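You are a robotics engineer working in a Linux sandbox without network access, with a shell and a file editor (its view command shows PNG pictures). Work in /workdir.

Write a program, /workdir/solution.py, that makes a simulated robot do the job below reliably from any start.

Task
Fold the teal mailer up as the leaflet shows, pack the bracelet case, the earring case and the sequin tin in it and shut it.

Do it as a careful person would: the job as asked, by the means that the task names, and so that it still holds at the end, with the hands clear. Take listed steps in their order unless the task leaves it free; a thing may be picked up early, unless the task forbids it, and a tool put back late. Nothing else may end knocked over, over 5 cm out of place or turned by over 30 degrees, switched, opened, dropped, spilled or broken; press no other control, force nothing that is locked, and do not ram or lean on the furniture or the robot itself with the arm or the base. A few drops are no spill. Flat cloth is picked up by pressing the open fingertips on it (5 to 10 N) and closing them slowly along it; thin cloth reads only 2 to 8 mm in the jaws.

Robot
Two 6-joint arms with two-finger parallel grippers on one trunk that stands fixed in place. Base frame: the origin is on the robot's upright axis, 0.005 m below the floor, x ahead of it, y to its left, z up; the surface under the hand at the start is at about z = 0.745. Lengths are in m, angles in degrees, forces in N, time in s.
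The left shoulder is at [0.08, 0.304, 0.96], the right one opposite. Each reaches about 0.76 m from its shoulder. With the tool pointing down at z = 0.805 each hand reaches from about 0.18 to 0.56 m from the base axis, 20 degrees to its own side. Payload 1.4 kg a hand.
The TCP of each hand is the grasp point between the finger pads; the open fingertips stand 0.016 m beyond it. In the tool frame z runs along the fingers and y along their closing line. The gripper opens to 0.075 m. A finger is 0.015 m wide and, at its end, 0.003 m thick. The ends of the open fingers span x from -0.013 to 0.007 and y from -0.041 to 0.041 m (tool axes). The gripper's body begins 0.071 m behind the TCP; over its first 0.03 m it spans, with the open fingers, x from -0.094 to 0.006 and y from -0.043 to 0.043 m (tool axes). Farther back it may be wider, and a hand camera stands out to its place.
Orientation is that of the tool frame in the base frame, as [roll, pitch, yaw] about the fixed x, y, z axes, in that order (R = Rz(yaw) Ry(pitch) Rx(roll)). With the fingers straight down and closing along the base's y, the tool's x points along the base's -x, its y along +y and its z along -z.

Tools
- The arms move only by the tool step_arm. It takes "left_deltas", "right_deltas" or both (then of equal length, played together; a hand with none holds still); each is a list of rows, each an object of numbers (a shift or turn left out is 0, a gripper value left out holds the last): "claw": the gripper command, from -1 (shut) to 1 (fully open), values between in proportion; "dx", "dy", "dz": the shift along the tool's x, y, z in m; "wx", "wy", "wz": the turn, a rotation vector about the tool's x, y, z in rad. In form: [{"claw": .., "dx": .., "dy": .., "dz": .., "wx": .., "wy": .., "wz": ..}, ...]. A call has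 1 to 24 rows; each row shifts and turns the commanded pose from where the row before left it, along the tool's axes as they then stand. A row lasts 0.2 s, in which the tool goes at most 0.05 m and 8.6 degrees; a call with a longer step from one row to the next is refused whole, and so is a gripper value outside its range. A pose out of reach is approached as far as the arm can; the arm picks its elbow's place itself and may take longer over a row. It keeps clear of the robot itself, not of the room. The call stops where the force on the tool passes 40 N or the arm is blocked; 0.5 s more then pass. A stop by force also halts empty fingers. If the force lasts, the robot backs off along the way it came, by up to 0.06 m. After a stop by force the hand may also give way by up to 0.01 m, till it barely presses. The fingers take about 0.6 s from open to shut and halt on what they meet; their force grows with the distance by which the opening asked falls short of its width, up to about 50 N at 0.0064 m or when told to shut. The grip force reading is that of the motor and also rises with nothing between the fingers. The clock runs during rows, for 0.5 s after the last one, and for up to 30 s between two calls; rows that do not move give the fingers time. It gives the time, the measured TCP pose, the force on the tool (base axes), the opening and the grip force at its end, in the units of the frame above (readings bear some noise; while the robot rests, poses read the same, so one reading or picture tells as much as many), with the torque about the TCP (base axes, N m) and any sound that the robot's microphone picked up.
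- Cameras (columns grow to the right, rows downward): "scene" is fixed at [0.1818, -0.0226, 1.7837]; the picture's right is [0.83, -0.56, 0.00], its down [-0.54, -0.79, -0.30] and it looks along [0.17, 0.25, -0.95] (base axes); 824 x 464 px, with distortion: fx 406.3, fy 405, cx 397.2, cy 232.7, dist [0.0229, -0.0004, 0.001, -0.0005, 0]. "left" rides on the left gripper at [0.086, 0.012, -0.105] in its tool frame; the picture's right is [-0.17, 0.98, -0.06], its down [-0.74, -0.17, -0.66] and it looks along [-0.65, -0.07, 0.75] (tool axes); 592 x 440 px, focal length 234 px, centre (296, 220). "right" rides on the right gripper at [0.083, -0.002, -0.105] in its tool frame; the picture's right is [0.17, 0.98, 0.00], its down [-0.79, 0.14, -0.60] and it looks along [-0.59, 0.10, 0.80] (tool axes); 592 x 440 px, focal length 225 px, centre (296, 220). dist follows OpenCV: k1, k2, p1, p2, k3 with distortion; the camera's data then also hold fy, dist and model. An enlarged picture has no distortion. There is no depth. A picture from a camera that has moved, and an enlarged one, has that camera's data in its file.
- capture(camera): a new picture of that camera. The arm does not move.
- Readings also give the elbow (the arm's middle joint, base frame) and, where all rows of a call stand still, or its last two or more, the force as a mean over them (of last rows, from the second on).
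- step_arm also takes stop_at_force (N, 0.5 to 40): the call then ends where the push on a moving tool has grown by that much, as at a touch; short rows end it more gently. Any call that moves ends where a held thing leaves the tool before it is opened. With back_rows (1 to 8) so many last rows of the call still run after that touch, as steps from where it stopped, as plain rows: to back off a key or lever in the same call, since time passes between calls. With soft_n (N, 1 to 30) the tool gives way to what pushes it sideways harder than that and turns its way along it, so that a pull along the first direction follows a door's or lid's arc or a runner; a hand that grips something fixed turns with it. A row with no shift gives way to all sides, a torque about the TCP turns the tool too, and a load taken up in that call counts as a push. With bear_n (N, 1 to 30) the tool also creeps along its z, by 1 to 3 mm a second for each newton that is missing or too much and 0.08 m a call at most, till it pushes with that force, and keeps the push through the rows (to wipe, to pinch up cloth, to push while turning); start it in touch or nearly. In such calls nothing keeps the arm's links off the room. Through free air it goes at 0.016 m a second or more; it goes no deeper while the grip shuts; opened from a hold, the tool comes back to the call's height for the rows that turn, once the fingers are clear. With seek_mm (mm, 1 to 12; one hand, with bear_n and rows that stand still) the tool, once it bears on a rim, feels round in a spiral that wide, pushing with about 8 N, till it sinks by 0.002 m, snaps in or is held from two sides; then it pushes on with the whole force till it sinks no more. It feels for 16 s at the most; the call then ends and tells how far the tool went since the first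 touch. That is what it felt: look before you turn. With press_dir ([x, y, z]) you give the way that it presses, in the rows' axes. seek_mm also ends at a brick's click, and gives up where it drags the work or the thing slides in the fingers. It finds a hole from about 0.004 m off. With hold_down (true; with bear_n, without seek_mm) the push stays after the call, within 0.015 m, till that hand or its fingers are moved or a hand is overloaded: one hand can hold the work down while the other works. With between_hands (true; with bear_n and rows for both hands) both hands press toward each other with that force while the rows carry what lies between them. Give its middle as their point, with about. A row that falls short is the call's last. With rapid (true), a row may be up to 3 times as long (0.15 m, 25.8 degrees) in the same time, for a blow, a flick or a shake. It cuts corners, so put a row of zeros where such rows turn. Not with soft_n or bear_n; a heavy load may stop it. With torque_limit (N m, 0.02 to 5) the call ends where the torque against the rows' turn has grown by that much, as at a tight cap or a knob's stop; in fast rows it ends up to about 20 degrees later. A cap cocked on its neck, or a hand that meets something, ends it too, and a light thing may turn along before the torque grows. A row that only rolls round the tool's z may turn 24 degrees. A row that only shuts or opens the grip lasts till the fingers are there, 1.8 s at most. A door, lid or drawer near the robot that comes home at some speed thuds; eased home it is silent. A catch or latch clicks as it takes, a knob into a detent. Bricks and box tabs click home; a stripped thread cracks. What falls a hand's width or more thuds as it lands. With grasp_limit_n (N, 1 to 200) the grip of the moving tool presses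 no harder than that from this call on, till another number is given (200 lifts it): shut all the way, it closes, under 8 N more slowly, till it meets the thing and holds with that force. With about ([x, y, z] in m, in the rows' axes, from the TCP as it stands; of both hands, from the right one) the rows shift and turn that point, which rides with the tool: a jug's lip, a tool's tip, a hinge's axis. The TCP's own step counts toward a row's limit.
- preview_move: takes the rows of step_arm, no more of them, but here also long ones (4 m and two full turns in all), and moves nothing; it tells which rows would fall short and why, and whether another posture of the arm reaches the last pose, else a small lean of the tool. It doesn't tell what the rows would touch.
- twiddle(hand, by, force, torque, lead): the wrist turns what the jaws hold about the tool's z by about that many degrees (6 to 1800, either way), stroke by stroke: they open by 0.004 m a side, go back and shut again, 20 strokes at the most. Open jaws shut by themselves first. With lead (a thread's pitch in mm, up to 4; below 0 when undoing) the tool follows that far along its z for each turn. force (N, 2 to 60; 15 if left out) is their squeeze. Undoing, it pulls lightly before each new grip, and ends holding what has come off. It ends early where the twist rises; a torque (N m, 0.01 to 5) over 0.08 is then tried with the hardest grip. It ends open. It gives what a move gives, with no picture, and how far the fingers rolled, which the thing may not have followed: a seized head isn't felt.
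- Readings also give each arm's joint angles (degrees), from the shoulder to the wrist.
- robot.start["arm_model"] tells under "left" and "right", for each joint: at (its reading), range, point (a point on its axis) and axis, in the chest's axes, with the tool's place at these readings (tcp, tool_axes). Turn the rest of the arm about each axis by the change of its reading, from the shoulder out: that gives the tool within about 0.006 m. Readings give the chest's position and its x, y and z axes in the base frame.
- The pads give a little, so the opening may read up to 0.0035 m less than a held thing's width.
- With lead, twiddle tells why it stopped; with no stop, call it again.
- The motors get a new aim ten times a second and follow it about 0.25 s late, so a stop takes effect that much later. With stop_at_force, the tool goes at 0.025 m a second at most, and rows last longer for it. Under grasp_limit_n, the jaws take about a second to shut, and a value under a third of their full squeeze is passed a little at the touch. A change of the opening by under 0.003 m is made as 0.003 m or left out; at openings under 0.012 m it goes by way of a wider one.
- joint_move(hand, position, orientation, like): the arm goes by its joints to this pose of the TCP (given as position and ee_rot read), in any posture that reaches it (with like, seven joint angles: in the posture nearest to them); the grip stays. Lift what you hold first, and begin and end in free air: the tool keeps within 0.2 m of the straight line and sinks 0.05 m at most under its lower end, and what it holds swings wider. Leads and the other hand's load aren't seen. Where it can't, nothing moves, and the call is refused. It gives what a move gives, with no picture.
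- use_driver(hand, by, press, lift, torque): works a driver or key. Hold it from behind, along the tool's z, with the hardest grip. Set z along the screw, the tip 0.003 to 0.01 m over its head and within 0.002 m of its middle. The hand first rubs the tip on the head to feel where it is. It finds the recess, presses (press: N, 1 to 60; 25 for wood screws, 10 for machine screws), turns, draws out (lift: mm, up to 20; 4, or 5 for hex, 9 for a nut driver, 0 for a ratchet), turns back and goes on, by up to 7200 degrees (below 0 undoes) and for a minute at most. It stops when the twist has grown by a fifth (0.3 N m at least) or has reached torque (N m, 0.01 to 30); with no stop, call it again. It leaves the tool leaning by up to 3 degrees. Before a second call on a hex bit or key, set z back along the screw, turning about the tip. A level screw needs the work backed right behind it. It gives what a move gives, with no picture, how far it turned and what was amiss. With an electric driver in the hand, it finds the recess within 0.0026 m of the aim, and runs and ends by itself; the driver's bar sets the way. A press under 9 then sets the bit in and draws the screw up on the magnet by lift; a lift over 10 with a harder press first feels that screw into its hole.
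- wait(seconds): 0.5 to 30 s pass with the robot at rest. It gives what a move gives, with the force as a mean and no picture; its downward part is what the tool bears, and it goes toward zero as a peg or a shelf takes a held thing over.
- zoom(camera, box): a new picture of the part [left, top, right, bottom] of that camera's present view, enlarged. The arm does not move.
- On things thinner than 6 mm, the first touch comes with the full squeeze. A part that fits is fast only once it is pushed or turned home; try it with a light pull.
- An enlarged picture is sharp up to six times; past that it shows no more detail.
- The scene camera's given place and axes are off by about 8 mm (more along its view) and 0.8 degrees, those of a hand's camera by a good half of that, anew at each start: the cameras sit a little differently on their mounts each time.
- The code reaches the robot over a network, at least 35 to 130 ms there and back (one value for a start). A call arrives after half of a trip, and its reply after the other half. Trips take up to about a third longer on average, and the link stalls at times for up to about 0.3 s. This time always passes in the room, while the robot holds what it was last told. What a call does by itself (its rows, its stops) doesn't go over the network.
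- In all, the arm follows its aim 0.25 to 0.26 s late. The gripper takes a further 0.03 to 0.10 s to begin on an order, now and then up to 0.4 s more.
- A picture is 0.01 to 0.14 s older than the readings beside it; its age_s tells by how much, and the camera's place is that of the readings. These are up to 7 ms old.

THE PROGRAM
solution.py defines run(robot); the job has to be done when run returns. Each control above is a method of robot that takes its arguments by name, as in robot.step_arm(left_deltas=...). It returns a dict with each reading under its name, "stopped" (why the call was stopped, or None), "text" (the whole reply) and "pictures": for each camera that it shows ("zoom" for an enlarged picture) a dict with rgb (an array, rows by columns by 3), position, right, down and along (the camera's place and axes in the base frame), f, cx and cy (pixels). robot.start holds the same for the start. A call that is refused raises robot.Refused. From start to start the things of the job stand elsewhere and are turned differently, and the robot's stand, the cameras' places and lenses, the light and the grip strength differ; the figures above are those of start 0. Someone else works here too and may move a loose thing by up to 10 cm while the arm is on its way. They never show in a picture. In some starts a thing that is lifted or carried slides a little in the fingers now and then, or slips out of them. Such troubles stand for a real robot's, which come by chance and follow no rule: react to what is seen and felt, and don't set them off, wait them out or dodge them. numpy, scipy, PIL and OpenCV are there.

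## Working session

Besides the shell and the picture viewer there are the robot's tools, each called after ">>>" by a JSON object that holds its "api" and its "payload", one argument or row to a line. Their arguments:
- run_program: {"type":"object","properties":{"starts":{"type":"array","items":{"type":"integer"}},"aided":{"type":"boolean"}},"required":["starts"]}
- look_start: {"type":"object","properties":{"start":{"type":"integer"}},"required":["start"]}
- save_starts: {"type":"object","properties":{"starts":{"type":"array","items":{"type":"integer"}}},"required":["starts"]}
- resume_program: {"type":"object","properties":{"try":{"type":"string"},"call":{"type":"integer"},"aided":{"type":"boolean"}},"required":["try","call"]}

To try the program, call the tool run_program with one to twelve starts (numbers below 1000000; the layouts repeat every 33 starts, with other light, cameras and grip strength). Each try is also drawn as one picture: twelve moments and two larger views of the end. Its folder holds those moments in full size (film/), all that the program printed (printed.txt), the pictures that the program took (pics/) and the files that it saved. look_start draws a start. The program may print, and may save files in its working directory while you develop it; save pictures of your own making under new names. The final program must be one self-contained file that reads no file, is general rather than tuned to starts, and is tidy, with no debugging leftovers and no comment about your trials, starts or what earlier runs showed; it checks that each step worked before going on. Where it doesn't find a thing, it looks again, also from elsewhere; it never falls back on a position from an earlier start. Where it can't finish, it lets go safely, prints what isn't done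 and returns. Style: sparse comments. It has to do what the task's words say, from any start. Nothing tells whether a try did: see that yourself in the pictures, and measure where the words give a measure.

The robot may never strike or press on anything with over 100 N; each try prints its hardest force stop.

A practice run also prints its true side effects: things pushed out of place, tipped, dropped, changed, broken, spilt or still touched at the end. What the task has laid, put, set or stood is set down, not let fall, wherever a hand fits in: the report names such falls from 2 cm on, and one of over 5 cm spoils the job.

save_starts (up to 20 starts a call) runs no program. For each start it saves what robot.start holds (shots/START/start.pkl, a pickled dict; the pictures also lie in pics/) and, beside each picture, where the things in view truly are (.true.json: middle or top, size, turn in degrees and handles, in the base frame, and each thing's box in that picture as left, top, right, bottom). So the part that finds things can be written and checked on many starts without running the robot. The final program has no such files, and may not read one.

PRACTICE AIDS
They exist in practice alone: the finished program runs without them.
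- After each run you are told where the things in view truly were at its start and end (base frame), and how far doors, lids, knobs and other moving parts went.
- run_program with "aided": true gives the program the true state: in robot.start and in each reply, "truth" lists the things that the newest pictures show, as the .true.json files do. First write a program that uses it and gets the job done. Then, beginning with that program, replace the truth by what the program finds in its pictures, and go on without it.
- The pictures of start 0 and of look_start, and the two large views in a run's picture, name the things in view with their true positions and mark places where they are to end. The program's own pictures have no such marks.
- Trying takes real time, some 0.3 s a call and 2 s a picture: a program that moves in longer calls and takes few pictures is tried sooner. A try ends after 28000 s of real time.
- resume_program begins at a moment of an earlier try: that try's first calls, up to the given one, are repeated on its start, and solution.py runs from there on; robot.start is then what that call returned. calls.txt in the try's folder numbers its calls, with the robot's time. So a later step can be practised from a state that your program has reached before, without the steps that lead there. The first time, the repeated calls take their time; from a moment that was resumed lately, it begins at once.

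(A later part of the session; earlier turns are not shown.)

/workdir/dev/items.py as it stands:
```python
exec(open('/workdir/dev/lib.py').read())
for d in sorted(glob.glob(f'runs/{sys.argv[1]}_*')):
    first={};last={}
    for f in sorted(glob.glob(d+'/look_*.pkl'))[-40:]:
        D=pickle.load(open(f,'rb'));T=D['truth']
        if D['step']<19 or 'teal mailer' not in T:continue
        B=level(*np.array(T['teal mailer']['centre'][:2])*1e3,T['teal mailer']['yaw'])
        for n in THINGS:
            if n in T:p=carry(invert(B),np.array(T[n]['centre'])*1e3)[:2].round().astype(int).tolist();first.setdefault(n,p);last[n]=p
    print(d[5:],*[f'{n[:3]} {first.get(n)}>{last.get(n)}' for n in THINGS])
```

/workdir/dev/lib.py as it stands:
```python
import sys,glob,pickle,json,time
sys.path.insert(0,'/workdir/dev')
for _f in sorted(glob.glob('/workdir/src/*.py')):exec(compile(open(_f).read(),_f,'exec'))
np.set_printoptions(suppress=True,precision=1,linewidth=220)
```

```bash
cd /workdir; python3 dev/s.py 129 | sed -E 's/( ?lean[0-9]+)+/ lean/g' | cut -c1-420; python3 dev/items.py 129; sed -n '/start the front/,/start the left/p;/raise the back/,/raise the front/p' runs/129_start44/log.txt | grep -v "  thing" | cut -c1-200 | head -60
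```

```text
129_start34: [2]> 20 [3]23 [4]23 [5]> > > 17 [6]> lean 89 [7]> 46 90 [8]> 84 [9]> 82 [10]> 83 [11]82 [12]> clk 80 [13]> clk 82 [14]92 [15]90 [16][-2 33 10 ] [17][-30 -16 10 ] [18][ 32 -18 10 ] [19]> 94 [20]89 [21]61 [22]DONE #818 t=1589 real=2964 91 

129_start42: [2]> 17 28 [3]23 [4]> 20 [5]> > 18 [6]> lean 90 [7]> 86 [8]> 87 [9]81 [10]> 84 [11]82 [12]clk 80 [13]> clk 82 [14]89 [15]90 [16][-2 33 10 ] [17][ 29 -23 10 ] [18]> [-34 -20 10 ] [19]> 94 [20]> 93 [21]58 [22]DONE #771 t=1443 real=2642 91 

129_start43: [2]15 24 [3]22 [4]20 [5]> 16 [6]> lean 90 [7]> 88 [8]> 83 [9]> 81 [10]> 84 [11]83 [12]> clk 81 [13]> clk 81 [14]89 [15]89 [16]> [-1 32 10 ] [17][ 29 -22 10 ] [18]> [-32 -20 10 ] [19]> 94 [20]93 [21]58 [22]DONE #773 t=1414 real=2731 91 

129_start44: [2]!stopped in row 2 (left hand): force on tool passed@catch_edge<lift_flap! 21 [3]23 [4]24 [5]> 17 [6]> (right hand out of reach, approached as ) !an arm fell short@take_front<tow! > (right hand out of reach, approached as ) !an arm fell short@take_front<tow! > (right hand out of reach, approached as ) !an arm fell short@take_front<tow! > (right hand out of reach, approached as ) !an arm fell short@take

129_start45: [2]16 24 [3]24 [4]> 24 [5]> > > 19 [6]> lean 87 [7]> 88 [8]> 84 [9]> 82 [10]> 82 [11]83 [12]> clk 82 [13]> clk 83 [14]92 [15]88 [16]> [-2 33 10 ] [17][ 34 -19 10 ] [18]> [-32 -16 10 ] [19]> 93 [20]> 93 [21]56 [22]DONE #808 t=1544 real=2825 91 

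129_start46: [2]17 21 29 [3]22 [4]> 22 [5]> 18 [6]> lean 89 [7]> 91 [8]> 83 [9]> 82 [10]> 84 [11]84 [12]> clk 81 [13]> clk 80 [14]90 [15]89 [16][-1 32 10 ] [17][ 32 -19 10 ] [18]> [-31 -19 10 ] [19]> 93 [20]> 93 [21]60 [22]DONE #794 t=1478 real=2727 91 

129_start47: [2]24 [3]23 [4]> 22 [5]> > 18 [6]> > lean 90 [7]> 85 [8]> 83 [9]> 81 [10]> 83 [11]83 [12]> clk 82 [13]> clk 84 [14]92 [15]89 [16][-1 33 10 ] [17][-31 -17 10 ] [18][ 34 -12 10 ] [19]> 82 94 [20]94 [21]56 [22]DONE #798 t=1536 real=2897 91 

129_start48: [2]15 24 [3]24 [4]> 23 [5]> 17 [6]> lean 88 [7]> 92 [8]> 83 [9]> 81 [10]> 84 [11]> 83 [12]> clk 79 [13]clk 81 [14]88 [15]90 [16][-4 36 10 ] [17][ 32 -15 10 ] [18]> [-33 -19 10 ] [19]94 [20]93 [21]56 [22]DONE #743 t=1487 real=2706 91 

129_start49: [2]> 16 26 [3]> 22 [4]> 22 [5]> > 16 [6]> lean 87 [7]> 84 [8]> 84 [9]82 [10]82 [11]82 [12]clk 80 [13]clk 80 [14]89 [15]90 [16][ 0 29 10 ] [17]> [ 32 -17 10 ] [18]> !sequin tin has moved@over_thing<pick_up! [-32 -15 10 ] [19]> 94 [20]> 93 [21]60 [22]DONE #803 t=1535 real=2901 91 

129_start57: [2]10 22 26 [3]> 22 [4]> 22 [5]> 16 [6]> lean 90 [7]> 88 [8]> 84 [9]> 81 [10]> 82 [11]81 [12]> clk 79 [13]> clk 84 [14]93 [15]90 [16]> [-3 34 10 ] [17][ 29 -21 10 ] [18]> [-36 -18 10 ] [19]> 94 [20]93 [21]52 [22]DONE #802 t=1496 real=2847 91 

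129_start61: [2]> > 14 28 [3]24 [4]23 [5]> > > 18 [6]> lean 90 [7]> 49 85 [8]> 86 [9]81 [10]> 82 [11]82 [12]> clk 84 [13]> clk 84 [14]92 [15]89 [16][-2 32 10 ] [17][ 30 -17 10 ] [18]> [-32 -18 10 ] [19]> 94 [20]> 88 [21]60 [22]DONE #822 t=1557 real=2928 91 

129_start63: [2]> 21 28 [3]24 [4]23 [5]> > 17 [6]> lean 88 [7]> 87 [8]> 85 [9]> 81 [10]> 81 [11]81 [12]> clk 80 [13]> clk 87 [14]92 [15]92 [16][-3 29 10 ] [17][-32 -21 10 ] [18][ 31 -23 10 ] [19]> 74 93 [20]93 [21]47 [22]DONE #783 t=1464 real=2814 91 

129_start34 bra [-2, 33]>[-2, 32] ear [-31, -16]>[-30, -17] seq [32, -19]>[32, -20]
129_start42 bra [-2, 32]>[-2, 32] ear [30, -23]>[30, -24] seq [-35, -21]>[-35, -22]
129_start43 bra [-1, 31]>[-1, 31] ear [29, -22]>[29, -23] seq [-32, -20]>[-32, -22]
129_start44 bra [-2, 30]>[-2, 29] ear [32, -18]>[33, -20] seq [-32, -19]>[-32, -21]
129_start45 bra [-2, 34]>[-1, 33] ear [34, -19]>[35, -21] seq [-33, -16]>[-32, -18]
129_start46 bra [-2, 32]>[-2, 31] ear [32, -20]>[32, -20] seq [-32, -19]>[-32, -21]
129_start47 bra [-1, 33]>[-1, 32] ear [-31, -17]>[-31, -19] seq [34, -13]>[34, -14]
129_start48 bra [-4, 36]>[-5, 35] ear [32, -16]>[31, -16] seq [-33, -19]>[-34, -20]
129_start49 bra [1, 30]>[1, 28] ear [32, -17]>[33, -19] seq [-33, -16]>[-33, -18]
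129_start57 bra [-4, 35]>[-3, 34] ear [29, -21]>[29, -23] seq [-36, -18]>[-36, -20]
129_start61 bra [-2, 33]>[-2, 33] ear [31, -18]>[31, -18] seq [-32, -18]>[-16, -26]
129_start63 bra [-3, 30]>[-2, 27] ear [-33, -21]>[-31, -23] seq [31, -23]>[32, -24]
[2] start the front wall #32 t=45 real=184
  station 4 r l,-90,-35,45
  #36 358,213,738 y-69 |453,0.98 e0,1,0
   probe -4.0: +-1.6 f5 dz2.3 Fz28
  #42 !! stopped in row 2 (left hand): the force on the tool passed its limit at 41 N (the readings are from after the stop); the commanded pose is now the measured one
  TROUBLE Trouble('stopped in row 2 (left hand): the force on the tool passed its limit at 41 N (the readings are from after the stop); the commanded pose is now the measured one') play:402<play:13<ca
  #49 357,213,738 y-69 |381,0.99 e-0,-1,0
  #53 357,213,738 y-69 |626,0.97 e1,-3,0
  station 6 r l,-90,35,45
  #57 357,213,738 y-69 |405,0.95 e0,-0,0
   probe -4.0: +-0.2 f3 dz2.3 Fz29
   probe -2.8: +8.1 f8 dz2.1 Fz26
  #68 357,213,738 y-69 F=21 |403,0.95 e-0,-2,0
[3] start the left wall #68 t=132 real=281
[6] raise the back wall #114 t=225 real=444
  station 21092>6 R373,186,4
  #118 329,223,738 y-39 F=20 Ri=24 |465,0.90 e-1,3,-0
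  #120 !! right hand out of reach, approached as far as the arm can: row 5 (row 5: the arm would meet the robot's body; short by 0.006 m and 0.0 degrees)
  TROUBLE Trouble('an arm fell short') play:402<play:13<take_front:387<tow:397<station:307
  #127 329,223,738 y-39 Li=23 T=17 |333,0.89 e-0,-1,-0
  #131 329,223,738 y-39 F=20 Li=23 T=17 |629,0.93 e-0,-1,-0
  station 21006>8 R358,147,-4
  #135 329,223,738 y-39 F=20 Ri=24 |464,0.90 e-2,5,-0
  #137 !! right hand out of reach, approached as far as the arm can: row 4 (row 4: the arm would meet the robot's body; short by 0.005 m and 0.0 degrees)
  TROUBLE Trouble('an arm fell short') play:402<play:13<take_front:387<tow:397<station:307
  #144 329,223,738 y-39 Li=23 T=17 |334,0.90 e-0,0,-0
  #148 329,223,738 y-39 F=20 Li=23 T=17 |634,0.93 e-0,-0,-0
  station 21009>10 R358,148,-4
  #152 329,223,738 y-39 F=20 Ri=24 |461,0.90 e0,5,-0
  #155 !! right hand out of reach, approached as far as the arm can: row 4 (row 4: the arm would meet the robot's body; short by 0.004 m and 0.0 degrees)
  TROUBLE Trouble('an arm fell short') play:402<play:13<take_front:387<tow:397<station:307
  #162 329,223,738 y-39 Li=23 T=17 |334,0.89 e-0,0,-0
  #166 329,223,738 y-39 F=20 Li=23 T=17 |637,0.93 e-0,-0,-0
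  station 20794>12 R375,184,4
  #170 329,223,738 y-39 F=20 Ri=24 |461,0.90 e-1,5,-0
  #172 !! right hand out of reach, approached as far as the arm can: row 4 (row 4: the arm would meet the robot's body; short by 0.006 m and 0.0 degrees)
  TROUBLE Trouble('an arm fell short') play:402<play:13<take_front:387<tow:397<station:307
  #179 329,223,738 y-39 Li=23 T=17 |334,0.89 e-0,0,-0
  #183 329,223,738 y-39 F=20 Li=23 T=17 |641,0.93 e0,-0,-0
  station 20633>14 R375,184,4
  #187 329,223,738 y-39 F=20 Ri=24 |463,0.90 e-1,6,-0
  #189 !! right hand out of reach, approached as far as the arm can: row 5 (row 5: the arm would meet the robot's body; short by 0.007 m and 0.0 degrees)
  TROUBLE Trouble('an arm fell short') play:402<play:13<take_front:387<tow:397<station:307
  #196 330,223,738 y-39 Li=23 T=17 |335,0.89 e-1,0,-0
  #200 330,223,738 y-39 F=20 Li=23 T=17 |639,0.93 e-1,-1,-0
  station 20904>16 R358,148,-4
  #204 330,223,738 y-39 F=20 Ri=24 |466,0.90 e-2,4,-0
  #206 !! right hand out of reach, approached as far as the arm can: row 4 (row 4: the arm would meet the robot's body; short by 0.006 m and 0.0 degrees)
  TROUBLE Trouble('an arm fell short') play:402<play:13<take_front:387<tow:397<station:307
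  #213 330,223,738 y-39 Li=23 T=17 |335,0.89 e-1,0,-0
  #217 330,223,738 y-39 F=20 Li=23 T=17 |634,0.93 e-1,-1,-0
  station 20833>18 R358,148,-4
  #221 330,223,738 y-39 F=20 Ri=24 |460,0.90 e-2,4,-0
  #223 !! right hand out of reach, approached as far as the arm can: row 5 (row 5: the arm would meet the robot's body; short by 0.007 m and 0.0 degrees)
  TROUBLE Trouble('an arm fell short') play:402<play:13<take_front:387<tow:397<station:307
  #230 330,223,738 y-39 Li=23 T=17 |334,0.89 e-1,0,-0
  #234 330,223,738 y-39 F=20 Li=23 T=17 |640,0.93 e-0,-0,-0
  station 20493>20 R375,184,4
  #238 330,223,738 y-39 F=20 Ri=24 |461,0.90 e-2,5,-0
  #247 362,201,738 y6 F=22 Ri=24 T=17 |497,0.91 e-1,-1,-0
```

```bash
cd /workdir && grep -n "def \|^class " src/d_plan.py src/e_job.py | head -150 && grep -n "failed" src/*.py
```

```text
src/d_plan.py:13:class Watcher(Body):
src/d_plan.py:19:    def __init__(self, robot):
src/d_plan.py:29:    def mirror(self):
src/d_plan.py:33:    def axes(self):
src/d_plan.py:36:    def part(self, name):
src/d_plan.py:39:    def angle(self, name):
src/d_plan.py:42:    def spot(self, name, u, v, outside=0.0, **angles):
src/d_plan.py:47:    def expect(self, doubt, **angles):
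src/d_plan.py:52:    def fix(self, **angles):
src/d_plan.py:57:    def robot_balls(self, margin):
src/d_plan.py:61:    def hand_view(self, arm, doubt=(0.5, 0.15)):
src/d_plan.py:65:    def scene_view(self, points=None, doubt=(2, 0.15)):
src/d_plan.py:77:    def look(self, *arms, unsure=(), around=0):
src/d_plan.py:94:    def explain(self, views, unsure, span):
src/d_plan.py:130:def lack(room, wanted):
src/d_plan.py:134:def clearance(tree, points, radii=0):
src/d_plan.py:138:def spacing(balls, others):
src/d_plan.py:143:class Planner(Watcher):
src/d_plan.py:146:    def __init__(self, robot):
src/d_plan.py:151:    def path(self, arm):
src/d_plan.py:154:    def hazard(self, arm, postures, card, bulk):
src/d_plan.py:163:    def travel(self, arm, pose, gap=None, bulk=0):
src/d_plan.py:183:    def rest(self, arm):
src/d_plan.py:187:    def park(self, arm):
src/d_plan.py:191:    def stand_clear(self, *first):
src/d_plan.py:195:    def inspect(self, hinges):
src/d_plan.py:206:    def crowding(self, boxes):
src/d_plan.py:211:    def strain(self, plan, boxes):
src/d_plan.py:217:    def risk(self, plan, boxes):
src/d_plan.py:233:    def grips(self):
src/d_plan.py:246:    def haulage(self, yaw):
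src/d_plan.py:262:        def first_move(goal):
src/d_plan.py:275:    def rate(self, plan, variants, home, places, fares=0):
src/d_plan.py:291:    def station(self, plan, variants, home=HOME, moves=8):
src/d_plan.py:309:    def report(self, *_):
src/d_plan.py:312:    def approach(self, *aims):
src/d_plan.py:320:    def confirm(self, *arms):
src/d_plan.py:327:    def clamp(self, path, force):
src/d_plan.py:335:    def follow(self, arm, poses, limit=60, **options):
src/d_plan.py:340:    def press_on(self, arm, pose, force):
src/d_plan.py:343:    def lift_off(self, arm, height=80):
src/d_plan.py:346:    def drag(self, arm, pose, boxes, force=11):
src/d_plan.py:361:    def front_slope(self):
src/d_plan.py:365:    def on_front(self, u, camera, lean, angle=None):
src/d_plan.py:372:    def over_front(self, *way):
src/d_plan.py:375:    def front_keys(self, *way):
src/d_plan.py:378:    def around_front(self, *way):
src/d_plan.py:384:    def take_front(self, arm, *way):
src/d_plan.py:390:    def leave_front(self, arm, *way):
src/d_plan.py:394:    def tow(self, arm, way, boxes):
src/e_job.py:27:class Job(Planner):
src/e_job.py:28:    def __init__(self, robot):
src/e_job.py:34:    def survey(self):
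src/e_job.py:65:    def find_blank(self, view):
src/e_job.py:71:    def map_room(self, views):
src/e_job.py:77:    def note_board(self, views):
src/e_job.py:85:    def sight(self, shots, tilts=(0,)):
src/e_job.py:87:        def fit_from(tilt):
src/e_job.py:100:    def calibrate(self, shots):
src/e_job.py:105:        def misfit(state, sightings):
src/e_job.py:117:    def note_thing(self, name, views, support=BOARD):
src/e_job.py:119:        def doubt(error, pose):
src/e_job.py:129:    def room_to_board(self, shift=0.0):
src/e_job.py:134:    def board_shift(self):
src/e_job.py:137:    def free_blank(self):
src/e_job.py:148:    def push_board_back(self):
src/e_job.py:149:        def keys(camera, lean):
src/e_job.py:153:        def plan(camera, lean, hold, _):
src/e_job.py:168:    def lift_flap(self, side, flap, places, roll, home=None):
src/e_job.py:176:        def pose(camera, along, height, lean, gap=width + 6):
src/e_job.py:180:        def plan(arm, camera, along, roll):
src/e_job.py:199:    def catch_edge(self, arm, pose, width, outward):
src/e_job.py:201:        def stray():
src/e_job.py:219:    def on_wall(self, wall, u, angle, lean, tilt, reach):
src/e_job.py:226:    def crease(self, arm, wall, pose, goal=156):
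src/e_job.py:243:    def raise_back(self):
src/e_job.py:245:        def under_tuck(angle, radius=212):
src/e_job.py:248:        def pose(angle):
src/e_job.py:251:        def behind(angle):
src/e_job.py:255:        def plan(arm):
src/e_job.py:288:    def raise_front(self):
src/e_job.py:289:        def on_wall(lean, tilt, angle):
src/e_job.py:292:        def plan(arm, pose, hold, _):
src/e_job.py:310:    def fold_ear(self, side, end):
src/e_job.py:315:        def entry(pose, skew):
src/e_job.py:319:        def plan(hold, _, pose, skew):
src/e_job.py:336:    def on_back_ear(self, angle):
src/e_job.py:343:    def off_back_ear(self):
src/e_job.py:346:    def push_back_ear(self, arm):
src/e_job.py:355:    def on_front_ear(self, lean, angle, wall=84, above=0, skew=0):
src/e_job.py:360:    def turn_front_ear(self, arm, pose, skew):
src/e_job.py:376:    def on_inner(self, outer, inner, slope, reach, outside=0):
src/e_job.py:381:    def astride(self, outer, bend, lean):
src/e_job.py:389:    def fold_side(self, side):
src/e_job.py:394:        def plan(way, tilt):
src/e_job.py:427:    def bend(self):
src/e_job.py:430:    def on_ear(self, wall):
src/e_job.py:433:    def square_back(self, arm):
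src/e_job.py:441:    def on_top(self, outer, top, reach=0):
src/e_job.py:444:    def raise_side(self, arm):
src/e_job.py:464:    def crease_top(self, arm):
src/e_job.py:477:    def on_side(self, lean, height):
src/e_job.py:480:    def lock_side(self, arm, holder):
src/e_job.py:513:    def seat_side(self, side):
src/e_job.py:515:        def pose(camera, tilt, height):
src/e_job.py:518:        def plan(arm, *stance):
src/e_job.py:532:    def locked(self, side):
src/e_job.py:535:    def seek(self, name):
src/e_job.py:553:    def place_in_mailer(self, name):
src/e_job.py:556:    def lies_inside(self, name):
src/e_job.py:559:    def grasp(self, arm, name):
src/e_job.py:576:    def slot(self, name, lean):
src/e_job.py:584:    def pack(self, name):
src/e_job.py:586:        def plan(arm):
src/e_job.py:590:        def cost(arm):
src/e_job.py:611:    def move_back(self, arm, name):
src/e_job.py:621:    def bring(self, arm, name):
src/e_job.py:639:    def pick_up(self, arm, name):
src/e_job.py:651:        def over_thing(support):
src/e_job.py:667:    def check_grip(self, arm, name):
src/e_job.py:671:    def set_down(self, arm, name, landing, end):
src/e_job.py:676:    def lay(self, arm, name, landing, end):
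src/e_job.py:682:    def on_wing(self, angle):
src/e_job.py:688:    def astride_wing(self, angle, outside=0):
src/e_job.py:697:    def fold_wing(self, side):
src/e_job.py:702:        def plan(way):
src/e_job.py:719:    def turn_wing(self, arm):
src/e_job.py:727:    def beside_wing(self, angle):
src/e_job.py:730:    def pinch_wing(self, arm):
src/e_job.py:751:    def fold_tuck(self):
src/e_job.py:753:        def throat(angle, above=0, ahead=0):
src/e_job.py:760:        def plan(arm):
src/e_job.py:777:    def astride_tuck(self, lid, tuck=TUCKED, outside=0, behind=0):
src/e_job.py:787:    def on_lid(self, lid, lean, gap):
src/e_job.py:791:    def shut(self):
src/e_job.py:795:        def entry():
src/e_job.py:800:        def plan(arm):
src/e_job.py:817:    def tuck_in(self, arm):
src/e_job.py:818:        def go(lid, tuck=TUCKED, behind=0, tries=1):
src/e_job.py:837:    def steps(self):
src/e_job.py:839:        def folding(name, hinge, angle, work, *arguments):
src/e_job.py:865:    def let_go(self):
src/e_job.py:877:    def recover(self, hinges):
src/e_job.py:889:    def attempt(self, name, work, done, hinges):
src/e_job.py:901:def run(robot):
src/d_plan.py:149:        self.chosen, self.failed = None, []
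src/d_plan.py:285:            total = extra + 2 * self.failed.count(index) + cost[fair] + self.strain(poses, boxes[fair])
src/e_job.py:46:                points = [(distance - short, 0, height + 12 * len(self.failed)) for short in range(0, 500, 20)]
src/e_job.py:573:        best = np.argmin(cost + bool(self.failed) * cos(heading(poses[:, :2, 0].T) - 140 * len(self.failed)))
src/e_job.py:605:            if self.place_in_mailer(name)[1] - THINGS[name][1] / 2 < TUCK_LINE and len(self.failed) < 4:
src/e_job.py:890:        self.failed = []
src/e_job.py:891:        while len(self.failed) < 8 and not done():
src/e_job.py:897:            self.failed.append(self.chosen)
```

```bash
cd /workdir && cat runs/129_start44/printed.txt | head -60; ls runs/129_start44
```

```text
While trying to start the front wall: stopped in row 2 (left hand): the force on the tool passed its limit at 41 N (the readings are from after the stop); the commanded pose is now the measured one.
While trying to raise the back wall: an arm fell short.
While trying to raise the back wall: an arm fell short.
While trying to raise the back wall: an arm fell short.
While trying to raise the back wall: an arm fell short.
While trying to raise the back wall: an arm fell short.
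While trying to raise the back wall: an arm fell short.
While trying to raise the back wall: an arm fell short.
cal.pkl
calls.pkl
calls.txt
ck00.pkl
ck01.pkl
ck02.pkl
ck03.pkl
ck04.pkl
ck05.pkl
ck06.pkl
ck07.pkl
ck08.pkl
ck09.pkl
ck10.pkl
ck11.pkl
ck12.pkl
ck13.pkl
ck14.pkl
ck15.pkl
ck16.pkl
ck17.pkl
ck18.pkl
ck19.pkl
ck20.pkl
ck21.pkl
ck22.pkl
ck23.pkl
film
film.png
joints.txt
log.txt
look_0036.pkl
look_0049.pkl
look_0053.pkl
look_0057.pkl
look_0068.pkl
look_0071.pkl
look_0080.pkl
look_0083.pkl
look_0092.pkl
look_0095.pkl
look_0104.pkl
look_0107.pkl
look_0114.pkl
look_0118.pkl
look_0127.pkl
look_0131.pkl
look_0135.pkl
look_0144.pkl
look_0148.pkl
look_0152.pkl
look_0162.pkl
look_0166.pkl
look_0170.pkl
look_0179.pkl
look_0183.pkl
look_0187.pkl
look_0196.pkl
look_0200.pkl
look_0204.pkl
look_0213.pkl
look_0217.pkl
look_0221.pkl
look_0230.pkl
look_0234.pkl
look_0238.pkl
look_0247.pkl
look_0253.pkl
look_0276.pkl
look_0299.pkl
look_0302.pkl
look_0310.pkl
look_0316.pkl
look_0344.pkl
look_0348.pkl
look_0356.pkl
look_0362.pkl
look_0385.pkl
look_0388.pkl
look_0397.pkl
look_0404.pkl
look_0420.pkl
look_0423.pkl
look_0432.pkl
look_0438.pkl
look_0461.pkl
look_0464.pkl
look_0471.pkl
look_0477.pkl
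look_0493.pkl
look_0496.pkl
look_0505.pkl
look_0511.pkl
look_0536.pkl
look_0551.pkl
look_0569.pkl
look_0573.pkl
look_0581.pkl
look_0586.pkl
look_0611.pkl
look_0627.pkl
look_0646.pkl
look_0650.pkl
look_0655.pkl
look_0658.pkl
look_0663.pkl
look_0681.pkl
look_0690.pkl
look_0708.pkl
look_0717.pkl
look_0724.pkl
look_0732.pkl
look_0747.pkl
look_0755.pkl
look_0761.pkl
look_0769.pkl
look_0776.pkl
look_0792.pkl
look_0808.pkl
look_0812.pkl
look_0821.pkl
look_0826.pkl
look_0842.pkl
look_0857.pkl
look_0860.pkl
look_0867.pkl
look_0870.pkl
look_0893.pkl
pics
printed.txt
solution.py
survey_0032.pkl
thing_0054.pkl
thing_0132.pkl
thing_0149.pkl
thing_0167.pkl
thing_0184.pkl
thing_0201.pkl
thing_0218.pkl
thing_0235.pkl
thing_0665.pkl
thing_0666.pkl
thing_0668.pkl
thing_0673.pkl
thing_0674.pkl
thing_0692.pkl
thing_0693.pkl
thing_0694.pkl
thing_0696.pkl
thing_0700.pkl
thing_0701.pkl
thing_0719.pkl
thing_0720.pkl
thing_0721.pkl
thing_0736.pkl
thing_0740.pkl
thing_0741.pkl
thing_0757.pkl
trace.txt
```

```bash
cd /workdir && sed -n 128,430p src/d_plan.py
```

```text
def lack(room, wanted):
    return np.maximum(wanted - room, 0) ** 2


def clearance(tree, points, radii=0):
    return np.minimum(tree.query(points, distance_upper_bound=100)[0], 100) - radii


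def spacing(balls, others):
    """The free room round each ball of one arm up to the other arm."""
    return (length(balls[..., None, :] - others[..., None, :, :]) - RADII).min(-1) - RADII


class Planner(Watcher):
    """Free ways for the arms, and places for the mailer at which they can work on it."""

    def __init__(self, robot):
        super().__init__(robot)
        self.chance = np.random.default_rng(0)
        self.chosen, self.failed = None, []

    def path(self, arm):
        return Path(arm, self.axes)

    def hazard(self, arm, postures, card, bulk):
        other = self.other(arm)
        balls = arm.balls(postures, max(arm.gap, 40))
        radii = RADII + bulk * (RADII == RADII[0])
        room = np.min([clearance(card, balls, radii), clearance(self.room.obstacles, balls, radii),
                       balls[..., 2] - radii - self.box[2, 3], balls[..., 1] - radii - self.right_limit + 100,
                       spacing(balls, other.balls(other.goal, other.gap))], 0)
        return lack(room, 32).max(-1) + 10 * lack(arm.ease(arm.tip(postures)), 3)

    def travel(self, arm, pose, gap=None, bulk=0):
        """Take the hand to a pose in the base frame, round whatever is in the way."""
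        end = arm.solve(pose)
        card = cKDTree(carry(self.box, skin(self.angles)))
        route = np.linspace(arm.goal, end, 4)
        lifted = [[arm.goal, *(arm.inverse(moved(stop, z=lift)) for stop in (arm.tip(arm.goal), pose)), end]
                  for lift in (40, 80, 130)]
        routes = np.array([route, *lifted])
        for spread in (25, 20, 15, 10, 6, 4, 0):
            routes[:, 1:3] = np.clip(routes[:, 1:3], *arm.limits.T)
            postures = np.linspace(routes[:, :-1], routes[:, 1:], 7, axis=2).reshape(len(routes), -1, 6)
            steps = length(np.diff(arm.balls(postures, OPEN), axis=1)).max(-1)
            hazard = self.hazard(arm, postures, card, bulk)
            route = routes[np.argmin((steps * (20 + hazard[:, 1:] + hazard[:, :-1])).sum(1))]
            if hazard[0].max() <= hazard[0, [0, -1]].max() + 1 and spread == 25:
                break
            scatter = self.chance.normal(size=(40, 4, 6)) * self.chance.random((40, 4, 1)) * [[0], [1], [1], [0]]
            routes = np.array([route, *(route + spread * scatter)])
        self.play(Path(arm).swing(route[1]).swing(route[2], gap).swing(end))

    def rest(self, arm):
        point = np.array([290, 560 if arm is self.left else max(self.right_limit, -450), self.box[2, 3] + 235])
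        return frame(attitude(arm.bearing(point) + 180), point)

    def park(self, arm):
        if apart(arm.tip(arm.goal), self.rest(arm))[0] > 20:
            self.travel(arm, self.rest(arm))

    def stand_clear(self, *first):
        for arm in dict.fromkeys([*first, self.left, self.right]):
            self.park(arm)

    def inspect(self, hinges):
        """Look from aside as well, since different angles can look alike from above."""
        index, ways = NAMES.index(self.part(hinges[0])), np.arange(180, 361, 15)
        aim = carry(fold(self.angles)[index], OUTLINES[index].mean(0))
        poses = self.box @ frame(turn(Z, ways), aim) @ frame(attitude(0, 30), (110, 0, 130))
        card = cKDTree(carry(self.box, skin(self.angles)))
        costs = {arm: self.hazard(arm, arm.inverse(poses), card, 0) - 50 * sin(ways) for arm in self.arms.values()}
        arm = min(costs, key=lambda arm: costs[arm].min())
        self.travel(arm, poses[costs[arm].argmin()], NARROW)
        self.look(arm, unsure=hinges)

    def crowding(self, boxes):
        """What speaks against the mailer lying at these poses."""
        close = lack(clearance(self.room.obstacles, carry(boxes, skin(self.angles)[::2])), 20).sum(-1) / 25
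        return close + lack(self.room.depth(carry(boxes, OUTLINES[0])), 5).max(-1) / 60

    def strain(self, plan, boxes):
        """How near to its limits a plan takes the arms. To press on the table, they aim nearer to the body."""
        eases = [arm.ease(boxes[..., None, :, :] @ poses, 22 * (poses[:, 2, 3:] < 3)).min(-1)
                 for arm, poses in plan.items()]
        return sum(lack(ease, 5) / 2 + lack(ease, 18) / 120 + 5 * lack(ease, -1) for ease in eases)

    def risk(self, plan, boxes):
        """How near a plan takes the arms to the table's edge, the room, the mailer and each other."""
        card, total, bodies = cKDTree(skin(self.angles)), 0, []
        for arm, poses in plan.items():
            tips = boxes[:, None] @ poses
            balls = arm.balls(arm.inverse(tips), 40)
            links = (balls[:, :, LINKS] - boxes[:, None, None, :3, 3]) @ boxes[:, None, :3, :3]
            total += (lack(self.room.depth(tips[..., :3, 3]), 55) * (poses[:, 2, 3] < 3)).max(1) / 15
            total += lack(clearance(self.room.obstacles, balls, RADII), 15).max((1, 2)) / 8
            total += lack(clearance(card, links, RADII[LINKS]), 6).max((1, 2)) / 12
            bodies.append(balls)
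        if len(bodies) == 2:
            worker, holder = bodies[0], bodies[1][:, :1]
            total += lack(np.minimum(spacing(worker, holder), spacing(holder, worker))[..., LINKS], 15).max((1, 2)) / 12
        return total

    def grips(self):
        """The ways to move the mailer, each with its plan, its cost, and whether it can turn it."""
        grips = []
        if self.angles["back"] < 40:
            ways = product(self.arms.values(), (-130, 0, 130), range(0, 360, 45))
            grips += [(partial(self.drag, arm, pose), {arm: np.array([pose, backed(pose, 50)])}, 3, False)
                      for arm, u, camera in ways for pose in [frame(attitude(camera), (u, 0, 2))]]
        if self.towable:
            ways = product(self.arms.values(), (-40, 40), (0, 180), (0, -12, 12, -24, 24))
            grips += [(partial(self.tow, arm, way), {arm: self.front_keys(*way)}, abs(way[2]) / 12, True)
                      for arm, *way in ways]
        return grips

    def haulage(self, yaw):
        """Places for the mailer, the cost of getting to each, and a function that gives the first move there."""
        here, grips = place_of(self.box), self.grips()
        yaw = here[2] + wrap(yaw - here[2])
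        spans = [at + step * np.arange(min((low - at) // step, -1), max((high - at) // step, 1) + 1)
                 for at, step, low, high in zip(here, (16, 36, 9), (290, -100, yaw - 70), (540, 440, yaw + 70))]
        places = np.stack(np.meshgrid(*spans, indexing="ij"), -1)
        boxes = level(*np.moveaxis(places, -1, 0), self.box[2, 3])
        strain = np.array([extra + self.strain(plan, boxes) + NEVER * (not turns) * (places[..., 2] != here[2])
                           for _, plan, extra, turns in grips])
        toll = (strain + self.crowding(boxes)) / 6 + np.maximum(strain - 12, 0)
        held, free = np.full(strain.shape, NEVER), NEVER * np.any(places != here, -1)
        for _ in range(36):
            held = np.minimum(grey_erosion(held, structure=-STRIDES[None]) + toll, free + strain + HAUL)
            free = np.minimum(free, held.min(0))

        def first_move(goal):
            route = [np.unravel_index(length(places - goal).argmin(), free.shape)]
            grip = held.argmin(0)[route[0]]
            costs = np.pad(held[grip], 1, constant_values=np.inf)
            while held[grip][route[-1]] < (free + strain[grip] + HAUL)[route[-1]]:
                near = costs[tuple(slice(i, i + 3) for i in route[-1])] + STRIDES + NEVER * (STRIDES == 0)
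                route.append(tuple(np.add(route[-1], np.unravel_index(near.argmin(), near.shape)) - 1))
            if free[route[-1]] > 0:
                return first_move(places[route[-1]])
            return partial(grips[grip][0], np.array([boxes[node] for node in route[::-1]]))

        return places[free > 0], free[free > 0], first_move

    def rate(self, plan, variants, home, places, fares=0):
        """The best pair of a place and a variant: its cost, the variant's index, and the place."""
        boxes = level(*places.T, self.box[2, 3])
        askew = np.abs(wrap(places[:, 2] - home[2]))
        away = (length(places[:, :2] - home[:2]) / 200) ** 2 + (askew / 40) ** 2 + lack(-askew, -55) / 10
        cost = fares + away + self.crowding(boxes)
        fair = np.argsort(cost)[:1500]
        choices = []
        for index, (extra, self.side, *arguments) in enumerate(variants):
            poses = {arm: placed(self.mirror, np.array(keys)) for arm, keys in plan(*arguments).items()}
            total = extra + 2 * self.failed.count(index) + cost[fair] + self.strain(poses, boxes[fair])
            few = np.argsort(total)[:80]
            total = total[few] + self.risk(poses, boxes[fair[few]])
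            choices.append((total.min(), index, places[fair[few[total.argmin()]]]))
        return min(choices)

    def station(self, plan, variants, home=HOME, moves=8):
        """Choose among the variants of a step, first moving the mailer where that helps.

        A variant is its cost, its side and the plan's arguments. The plan gives each arm's key poses.
        """
        for move in range(moves + 1):
            staying, self.chosen, _ = self.rate(plan, variants, home, place_of(self.box)[None])
            cost = worth = staying - 2 - move
            if worth > HAUL + 1 and move < moves:
                *ways, first_move = self.haulage(home[2])
                cost, _, place = self.rate(plan, variants, home, *ways)
            _, self.side, *arguments = variants[self.chosen]
            self.report(staying, cost, [first_move(place)] if cost < worth else [], arguments)
            if cost >= worth:
                return arguments
            self.side = "right"
            first_move(place)()

    def report(self, *_):
        pass

    def approach(self, *aims):
        """Bring each hand to its pose and opening."""
        arms = [arm for arm, _, _ in aims]
        self.park(self.other(arms[0]))
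        for arm, pose, gap in aims:
            self.travel(arm, placed(self.axes, pose), gap)
        self.confirm(*arms)

    def confirm(self, *arms):
        """See that the mailer still lies as it did."""
        before = self.box
        self.look(*arms)
        if np.any(apart(before, self.box) > [15, 8]):
            raise Trouble("the mailer has moved")

    def clamp(self, path, force):
        """Play a path, shut the jaws, and make sure that they hold card."""
        self.play(path.jaws(0), grasp_limit_n=force)
        if self.opening(path.arm) > 5:
            self.play(Path(path.arm).stay(5))
        if not 1 < self.opening(path.arm) < 8:
            raise Trouble("the jaws missed the card")

    def follow(self, arm, poses, limit=60, **options):
        for pose in poses:
            if self.steer(self.path(arm).line(pose, **{"rows": 2} | options), tries=1) > limit:
                raise Trouble("the hand is caught")

    def press_on(self, arm, pose, force):
        self.play(self.path(arm).line(moved(pose, z=8), 10).line(pose, 3).stay().stay(4, force=-force * Z))

    def lift_off(self, arm, height=80):
        self.play(self.path(arm).unload().back(12, rows=2).shift(z=height))

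    def drag(self, arm, pose, boxes, force=11):
        """Slide the flat blank under the open fingertips. They slip on it, and so have to go farther."""
        self.approach((arm, moved(pose, z=50), OPEN))
        self.press_on(arm, pose, force)
        farther = frame(origin=np.outer([0.15, 0.3, 0.45], (boxes[-1] - boxes[0])[:3, 3])) @ boxes[-1]
        route, path = [*boxes, *farther[arm.ease(farther @ pose) > 3]], Path(arm)
        for before, after in zip(route, route[1:]):
            path.line(after @ pose, 12, force=force * (0.5 * unit((after - before)[:3, 3]) - Z))
        self.play(path)
        self.play(Path(arm).line(arm.tip(), rows=3, force=-force * Z).shift(z=3, rows=3, relax=True).shift(z=60))
        self.box = boxes[-1]
        self.doubt[:3] = 15, 15, 8
        self.look(arm, around=40)

    @property
    def front_slope(self):
        """The angle at which the front wall is held. It would slide out of jaws that close much more askew."""
        return min(self.angles["front"] + 32, 62) if self.angles["front"] < 62 else 90

    def on_front(self, u, camera, lean, angle=None):
        """The pose in which the jaws hold the front wall by its faces."""
        slope = self.front_slope
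        reach = 41 if slope < 90 else 37
        point = turn(X, -(angle or slope)) @ [u, -reach, 0] - 61.5 * Y
        return frame(turn(X, 90 - slope) @ attitude(camera, lean), point)

    def over_front(self, *way):
        return backed(self.on_front(*way, self.angles["front"]), 50)

    def front_keys(self, *way):
        return np.array([self.on_front(*way), self.on_front(*way, self.angles["front"]), self.over_front(*way)])

    def around_front(self, *way):
        """The pose from which the jaws close on the front wall, and the room that it takes up between them."""
        wall, slope = self.angles["front"], self.front_slope
        slack = 22 * sin(slope - wall)
        return moved(self.on_front(*way, wall), 0, -sin(slope) * slack / 2, 1.5 - cos(slope) * slack / 2), slack

    def take_front(self, arm, *way):
        around, slack = self.around_front(*way)
        self.steer(self.path(arm).line(backed(around, 34), 12), within=1.5)
        self.play(self.path(arm).line(around, 7))
        self.clamp(self.path(arm).stay(gap=slack + 3).line(self.on_front(*way), rows=5, gap=0), 30)

    def leave_front(self, arm, *way):
        path = self.path(arm).unload(2).line(self.around_front(*way)[0], rows=4, gap=32)
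        self.play(path.stay().back(50), grasp_limit_n=200)

    def tow(self, arm, way, boxes):
        """Slide the mailer by its front wall."""
        self.approach((arm, self.over_front(*way), 32))
        self.take_front(arm, *way)
        held, path = moved(self.on_front(*way), z=1), Path(arm)
        for before, after in zip(boxes, boxes[1:]):
            path.line(after @ held, 12, rows=1 + int(apart(before, after)[1] / 4))
        # A wall that springs back far pushes the mailer away as the jaws open.
        beyond = boxes[-1] @ moved(held, y=-10)
        if self.front_slope < 90 and arm.ease(beyond) > 0:
            path.line(beyond)
        try:
            self.steer(path)
        finally:
            self.box = level(*place_of(arm.tip() @ invert(held)), self.box[2, 3])
            self.doubt[:3] = 12, 12, 6
        self.leave_front(arm, *way)
        self.look(arm)
```

```bash
cd /workdir && sed -n 835,930p src/e_job.py; grep -n "def " src/a_arm.py
```

```text
        self.play(path)

    def steps(self):
        """Each step's name, its work, the test that it is done, and the hinges that it turns."""
        def folding(name, hinge, angle, work, *arguments):
            return name, partial(work, *arguments), lambda: self.angles[hinge] >= angle, [hinge]

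        yield "find the mailer", self.survey, lambda: self.surveyed, []
        yield "free the blank", self.free_blank, lambda: self.room_to_board() >= 8 and self.board_shift() < 20, []
        yield ("start the front wall", partial(self.lift_flap, "right", "front", (-35, 35), 52),
               lambda: self.towable, ["front"])
        for side in SIGN:
            yield folding(f"start the {side} wall", side + " inner", 14, self.lift_flap, side, "inner", (0,), 52)
        yield folding("start the tuck flap", "tuck", 14, self.lift_flap, "right", "tuck", (-25, 25), 38, SIDEWAYS)
        yield folding("raise the back wall", "back", 80, self.raise_back)
        yield folding("raise the front wall", "front", 80, self.raise_front)
        for side, end in product(("right", "left"), ("back", "front")):
            yield folding(f"turn the {side} {end} ear in", f"{side} {end} ear", 70, self.fold_ear, side, end)
        for side in ("right", "left"):
            yield f"lock the {side} wall", partial(self.fold_side, side), partial(self.locked, side), [side + " outer"]
        for side in ("right", "left"):
            yield (f"press the {side} wall home", partial(self.seat_side, side),
                   lambda side=side: side in self.seated, [])
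        for name in THINGS:
            yield f"pack the {name}", partial(self.pack, name), lambda name=name: name in self.packed, []
        for side in ("right", "left"):
            yield folding(f"fold the {side} wing", side + " wing", 84, self.fold_wing, side)
        yield folding("fold the tuck flap", "tuck", 42, self.fold_tuck)
        yield "shut the lid", self.shut, lambda: self.closed, ["lid", "tuck"]

    def let_go(self):
        """Open the jaws a little, draw the hands back and park them."""
        for arm in self.arms.values():
            with suppress(Trouble):
                gap = np.clip(self.opening(arm) + 12, arm.gap, OPEN)
                self.play(Path(arm).unload().jaws(gap), grasp_limit_n=200)
                if length((arm.tip() - self.rest(arm))[:3, 3]) > 50:
                    self.play(Path(arm).back(25, step=8).shift(z=50))
        for arm in self.arms.values():
            with suppress(Trouble):
                self.park(arm)

    def recover(self, hinges):
        self.let_go()
        if self.surveyed:
            self.doubt = np.maximum(self.doubt, 2.5 * self.drift)
            with suppress(Trouble):
                self.look(unsure=hinges, around=130)
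            with suppress(Trouble):
                if hinges:
                    self.inspect([*dict.fromkeys(hinges + ["front"] * (not self.latched))])
            if self.things:
                self.note_board([self.scene_view()])

    def attempt(self, name, work, done, hinges):
        self.failed = []
        while len(self.failed) < 8 and not done():
            try:
                work()
            except (Trouble, ValueError) as trouble:
                print(f"While trying to {name}: {trouble}.")
                self.recover(hinges)
            self.failed.append(self.chosen)
        return done()


def run(robot):
    job = Job(robot)
    steps = list(job.steps())
    try:
        while steps and job.attempt(*steps[0]):
            steps.pop(0)
    finally:
        job.let_go()
        left = ", ".join(name for name, *_ in steps)
        print(f"Not done: {left}." if steps else "The mailer is packed and shut.")
29:def sin(degrees):
33:def cos(degrees):
37:def length(vectors):
41:def unit(vectors):
46:def heading(vector):
50:def wrap(degrees):
54:def spin(vector):
58:def turn(axis, degrees):
66:def rotvec(matrix):
70:def frame(rotation=np.eye(3), origin=(0, 0, 0)):
76:def invert(pose):
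80:def carry(pose, points):
87:def about(point, rotation):
91:def moved(pose, x=0.0, y=0.0, z=0.0):
95:def level(x, y, yaw, z=0.0):
99:def place_of(pose):
103:def nudge(change):
108:def backed(pose, distance):
112:def blend(a, b, share):
117:def apart(a, b):
123:def attitude(camera_side, lean_x=0.0, lean_y=0.0):
128:def straddle(point, rotation, gap, toward):
134:def placed(axes, poses):
139:def camera_pose(picture):
167:    def __init__(self, name, start):
188:    def chain(self, q):
197:    def tip(self, q=None):
205:    def balls(self, q, gap):
217:    def bearing(self, point):
220:    def shape(self, poses):
239:    def inverse(self, poses):
242:    def eased(self, pose):
249:    def solve(self, pose):
261:    def leeway(poses, margin=0):
268:    def ease(self, poses, margin=0):
276:    def take_up(self, motion):
280:    def order(self, q, load):
294:    def row(self, pose, gap):
304:    def __init__(self, arm, axes=np.eye(4)):
309:    def pose(self):
312:    def add(self, postures, force=None, gap=None, relax=False):
322:    def line(self, pose, step=20, rows=1, **options):
328:    def shift(self, x=0.0, y=0.0, z=0.0, **options):
331:    def back(self, distance, **options):
334:    def stay(self, rows=1, **options):
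337:    def jaws(self, gap):
341:    def unload(self, rows=3):
345:    def swing(self, end, gap=None):
356:    def __init__(self, robot):
365:    def other(self, arm):
368:    def opening(self, arm):
371:    def note(self, reply):
377:    def settle(self, arm):
387:    def play(self, path, **options):
404:    def steer(self, path, within=3.0, tries=2, gain=0.8, **options):
```

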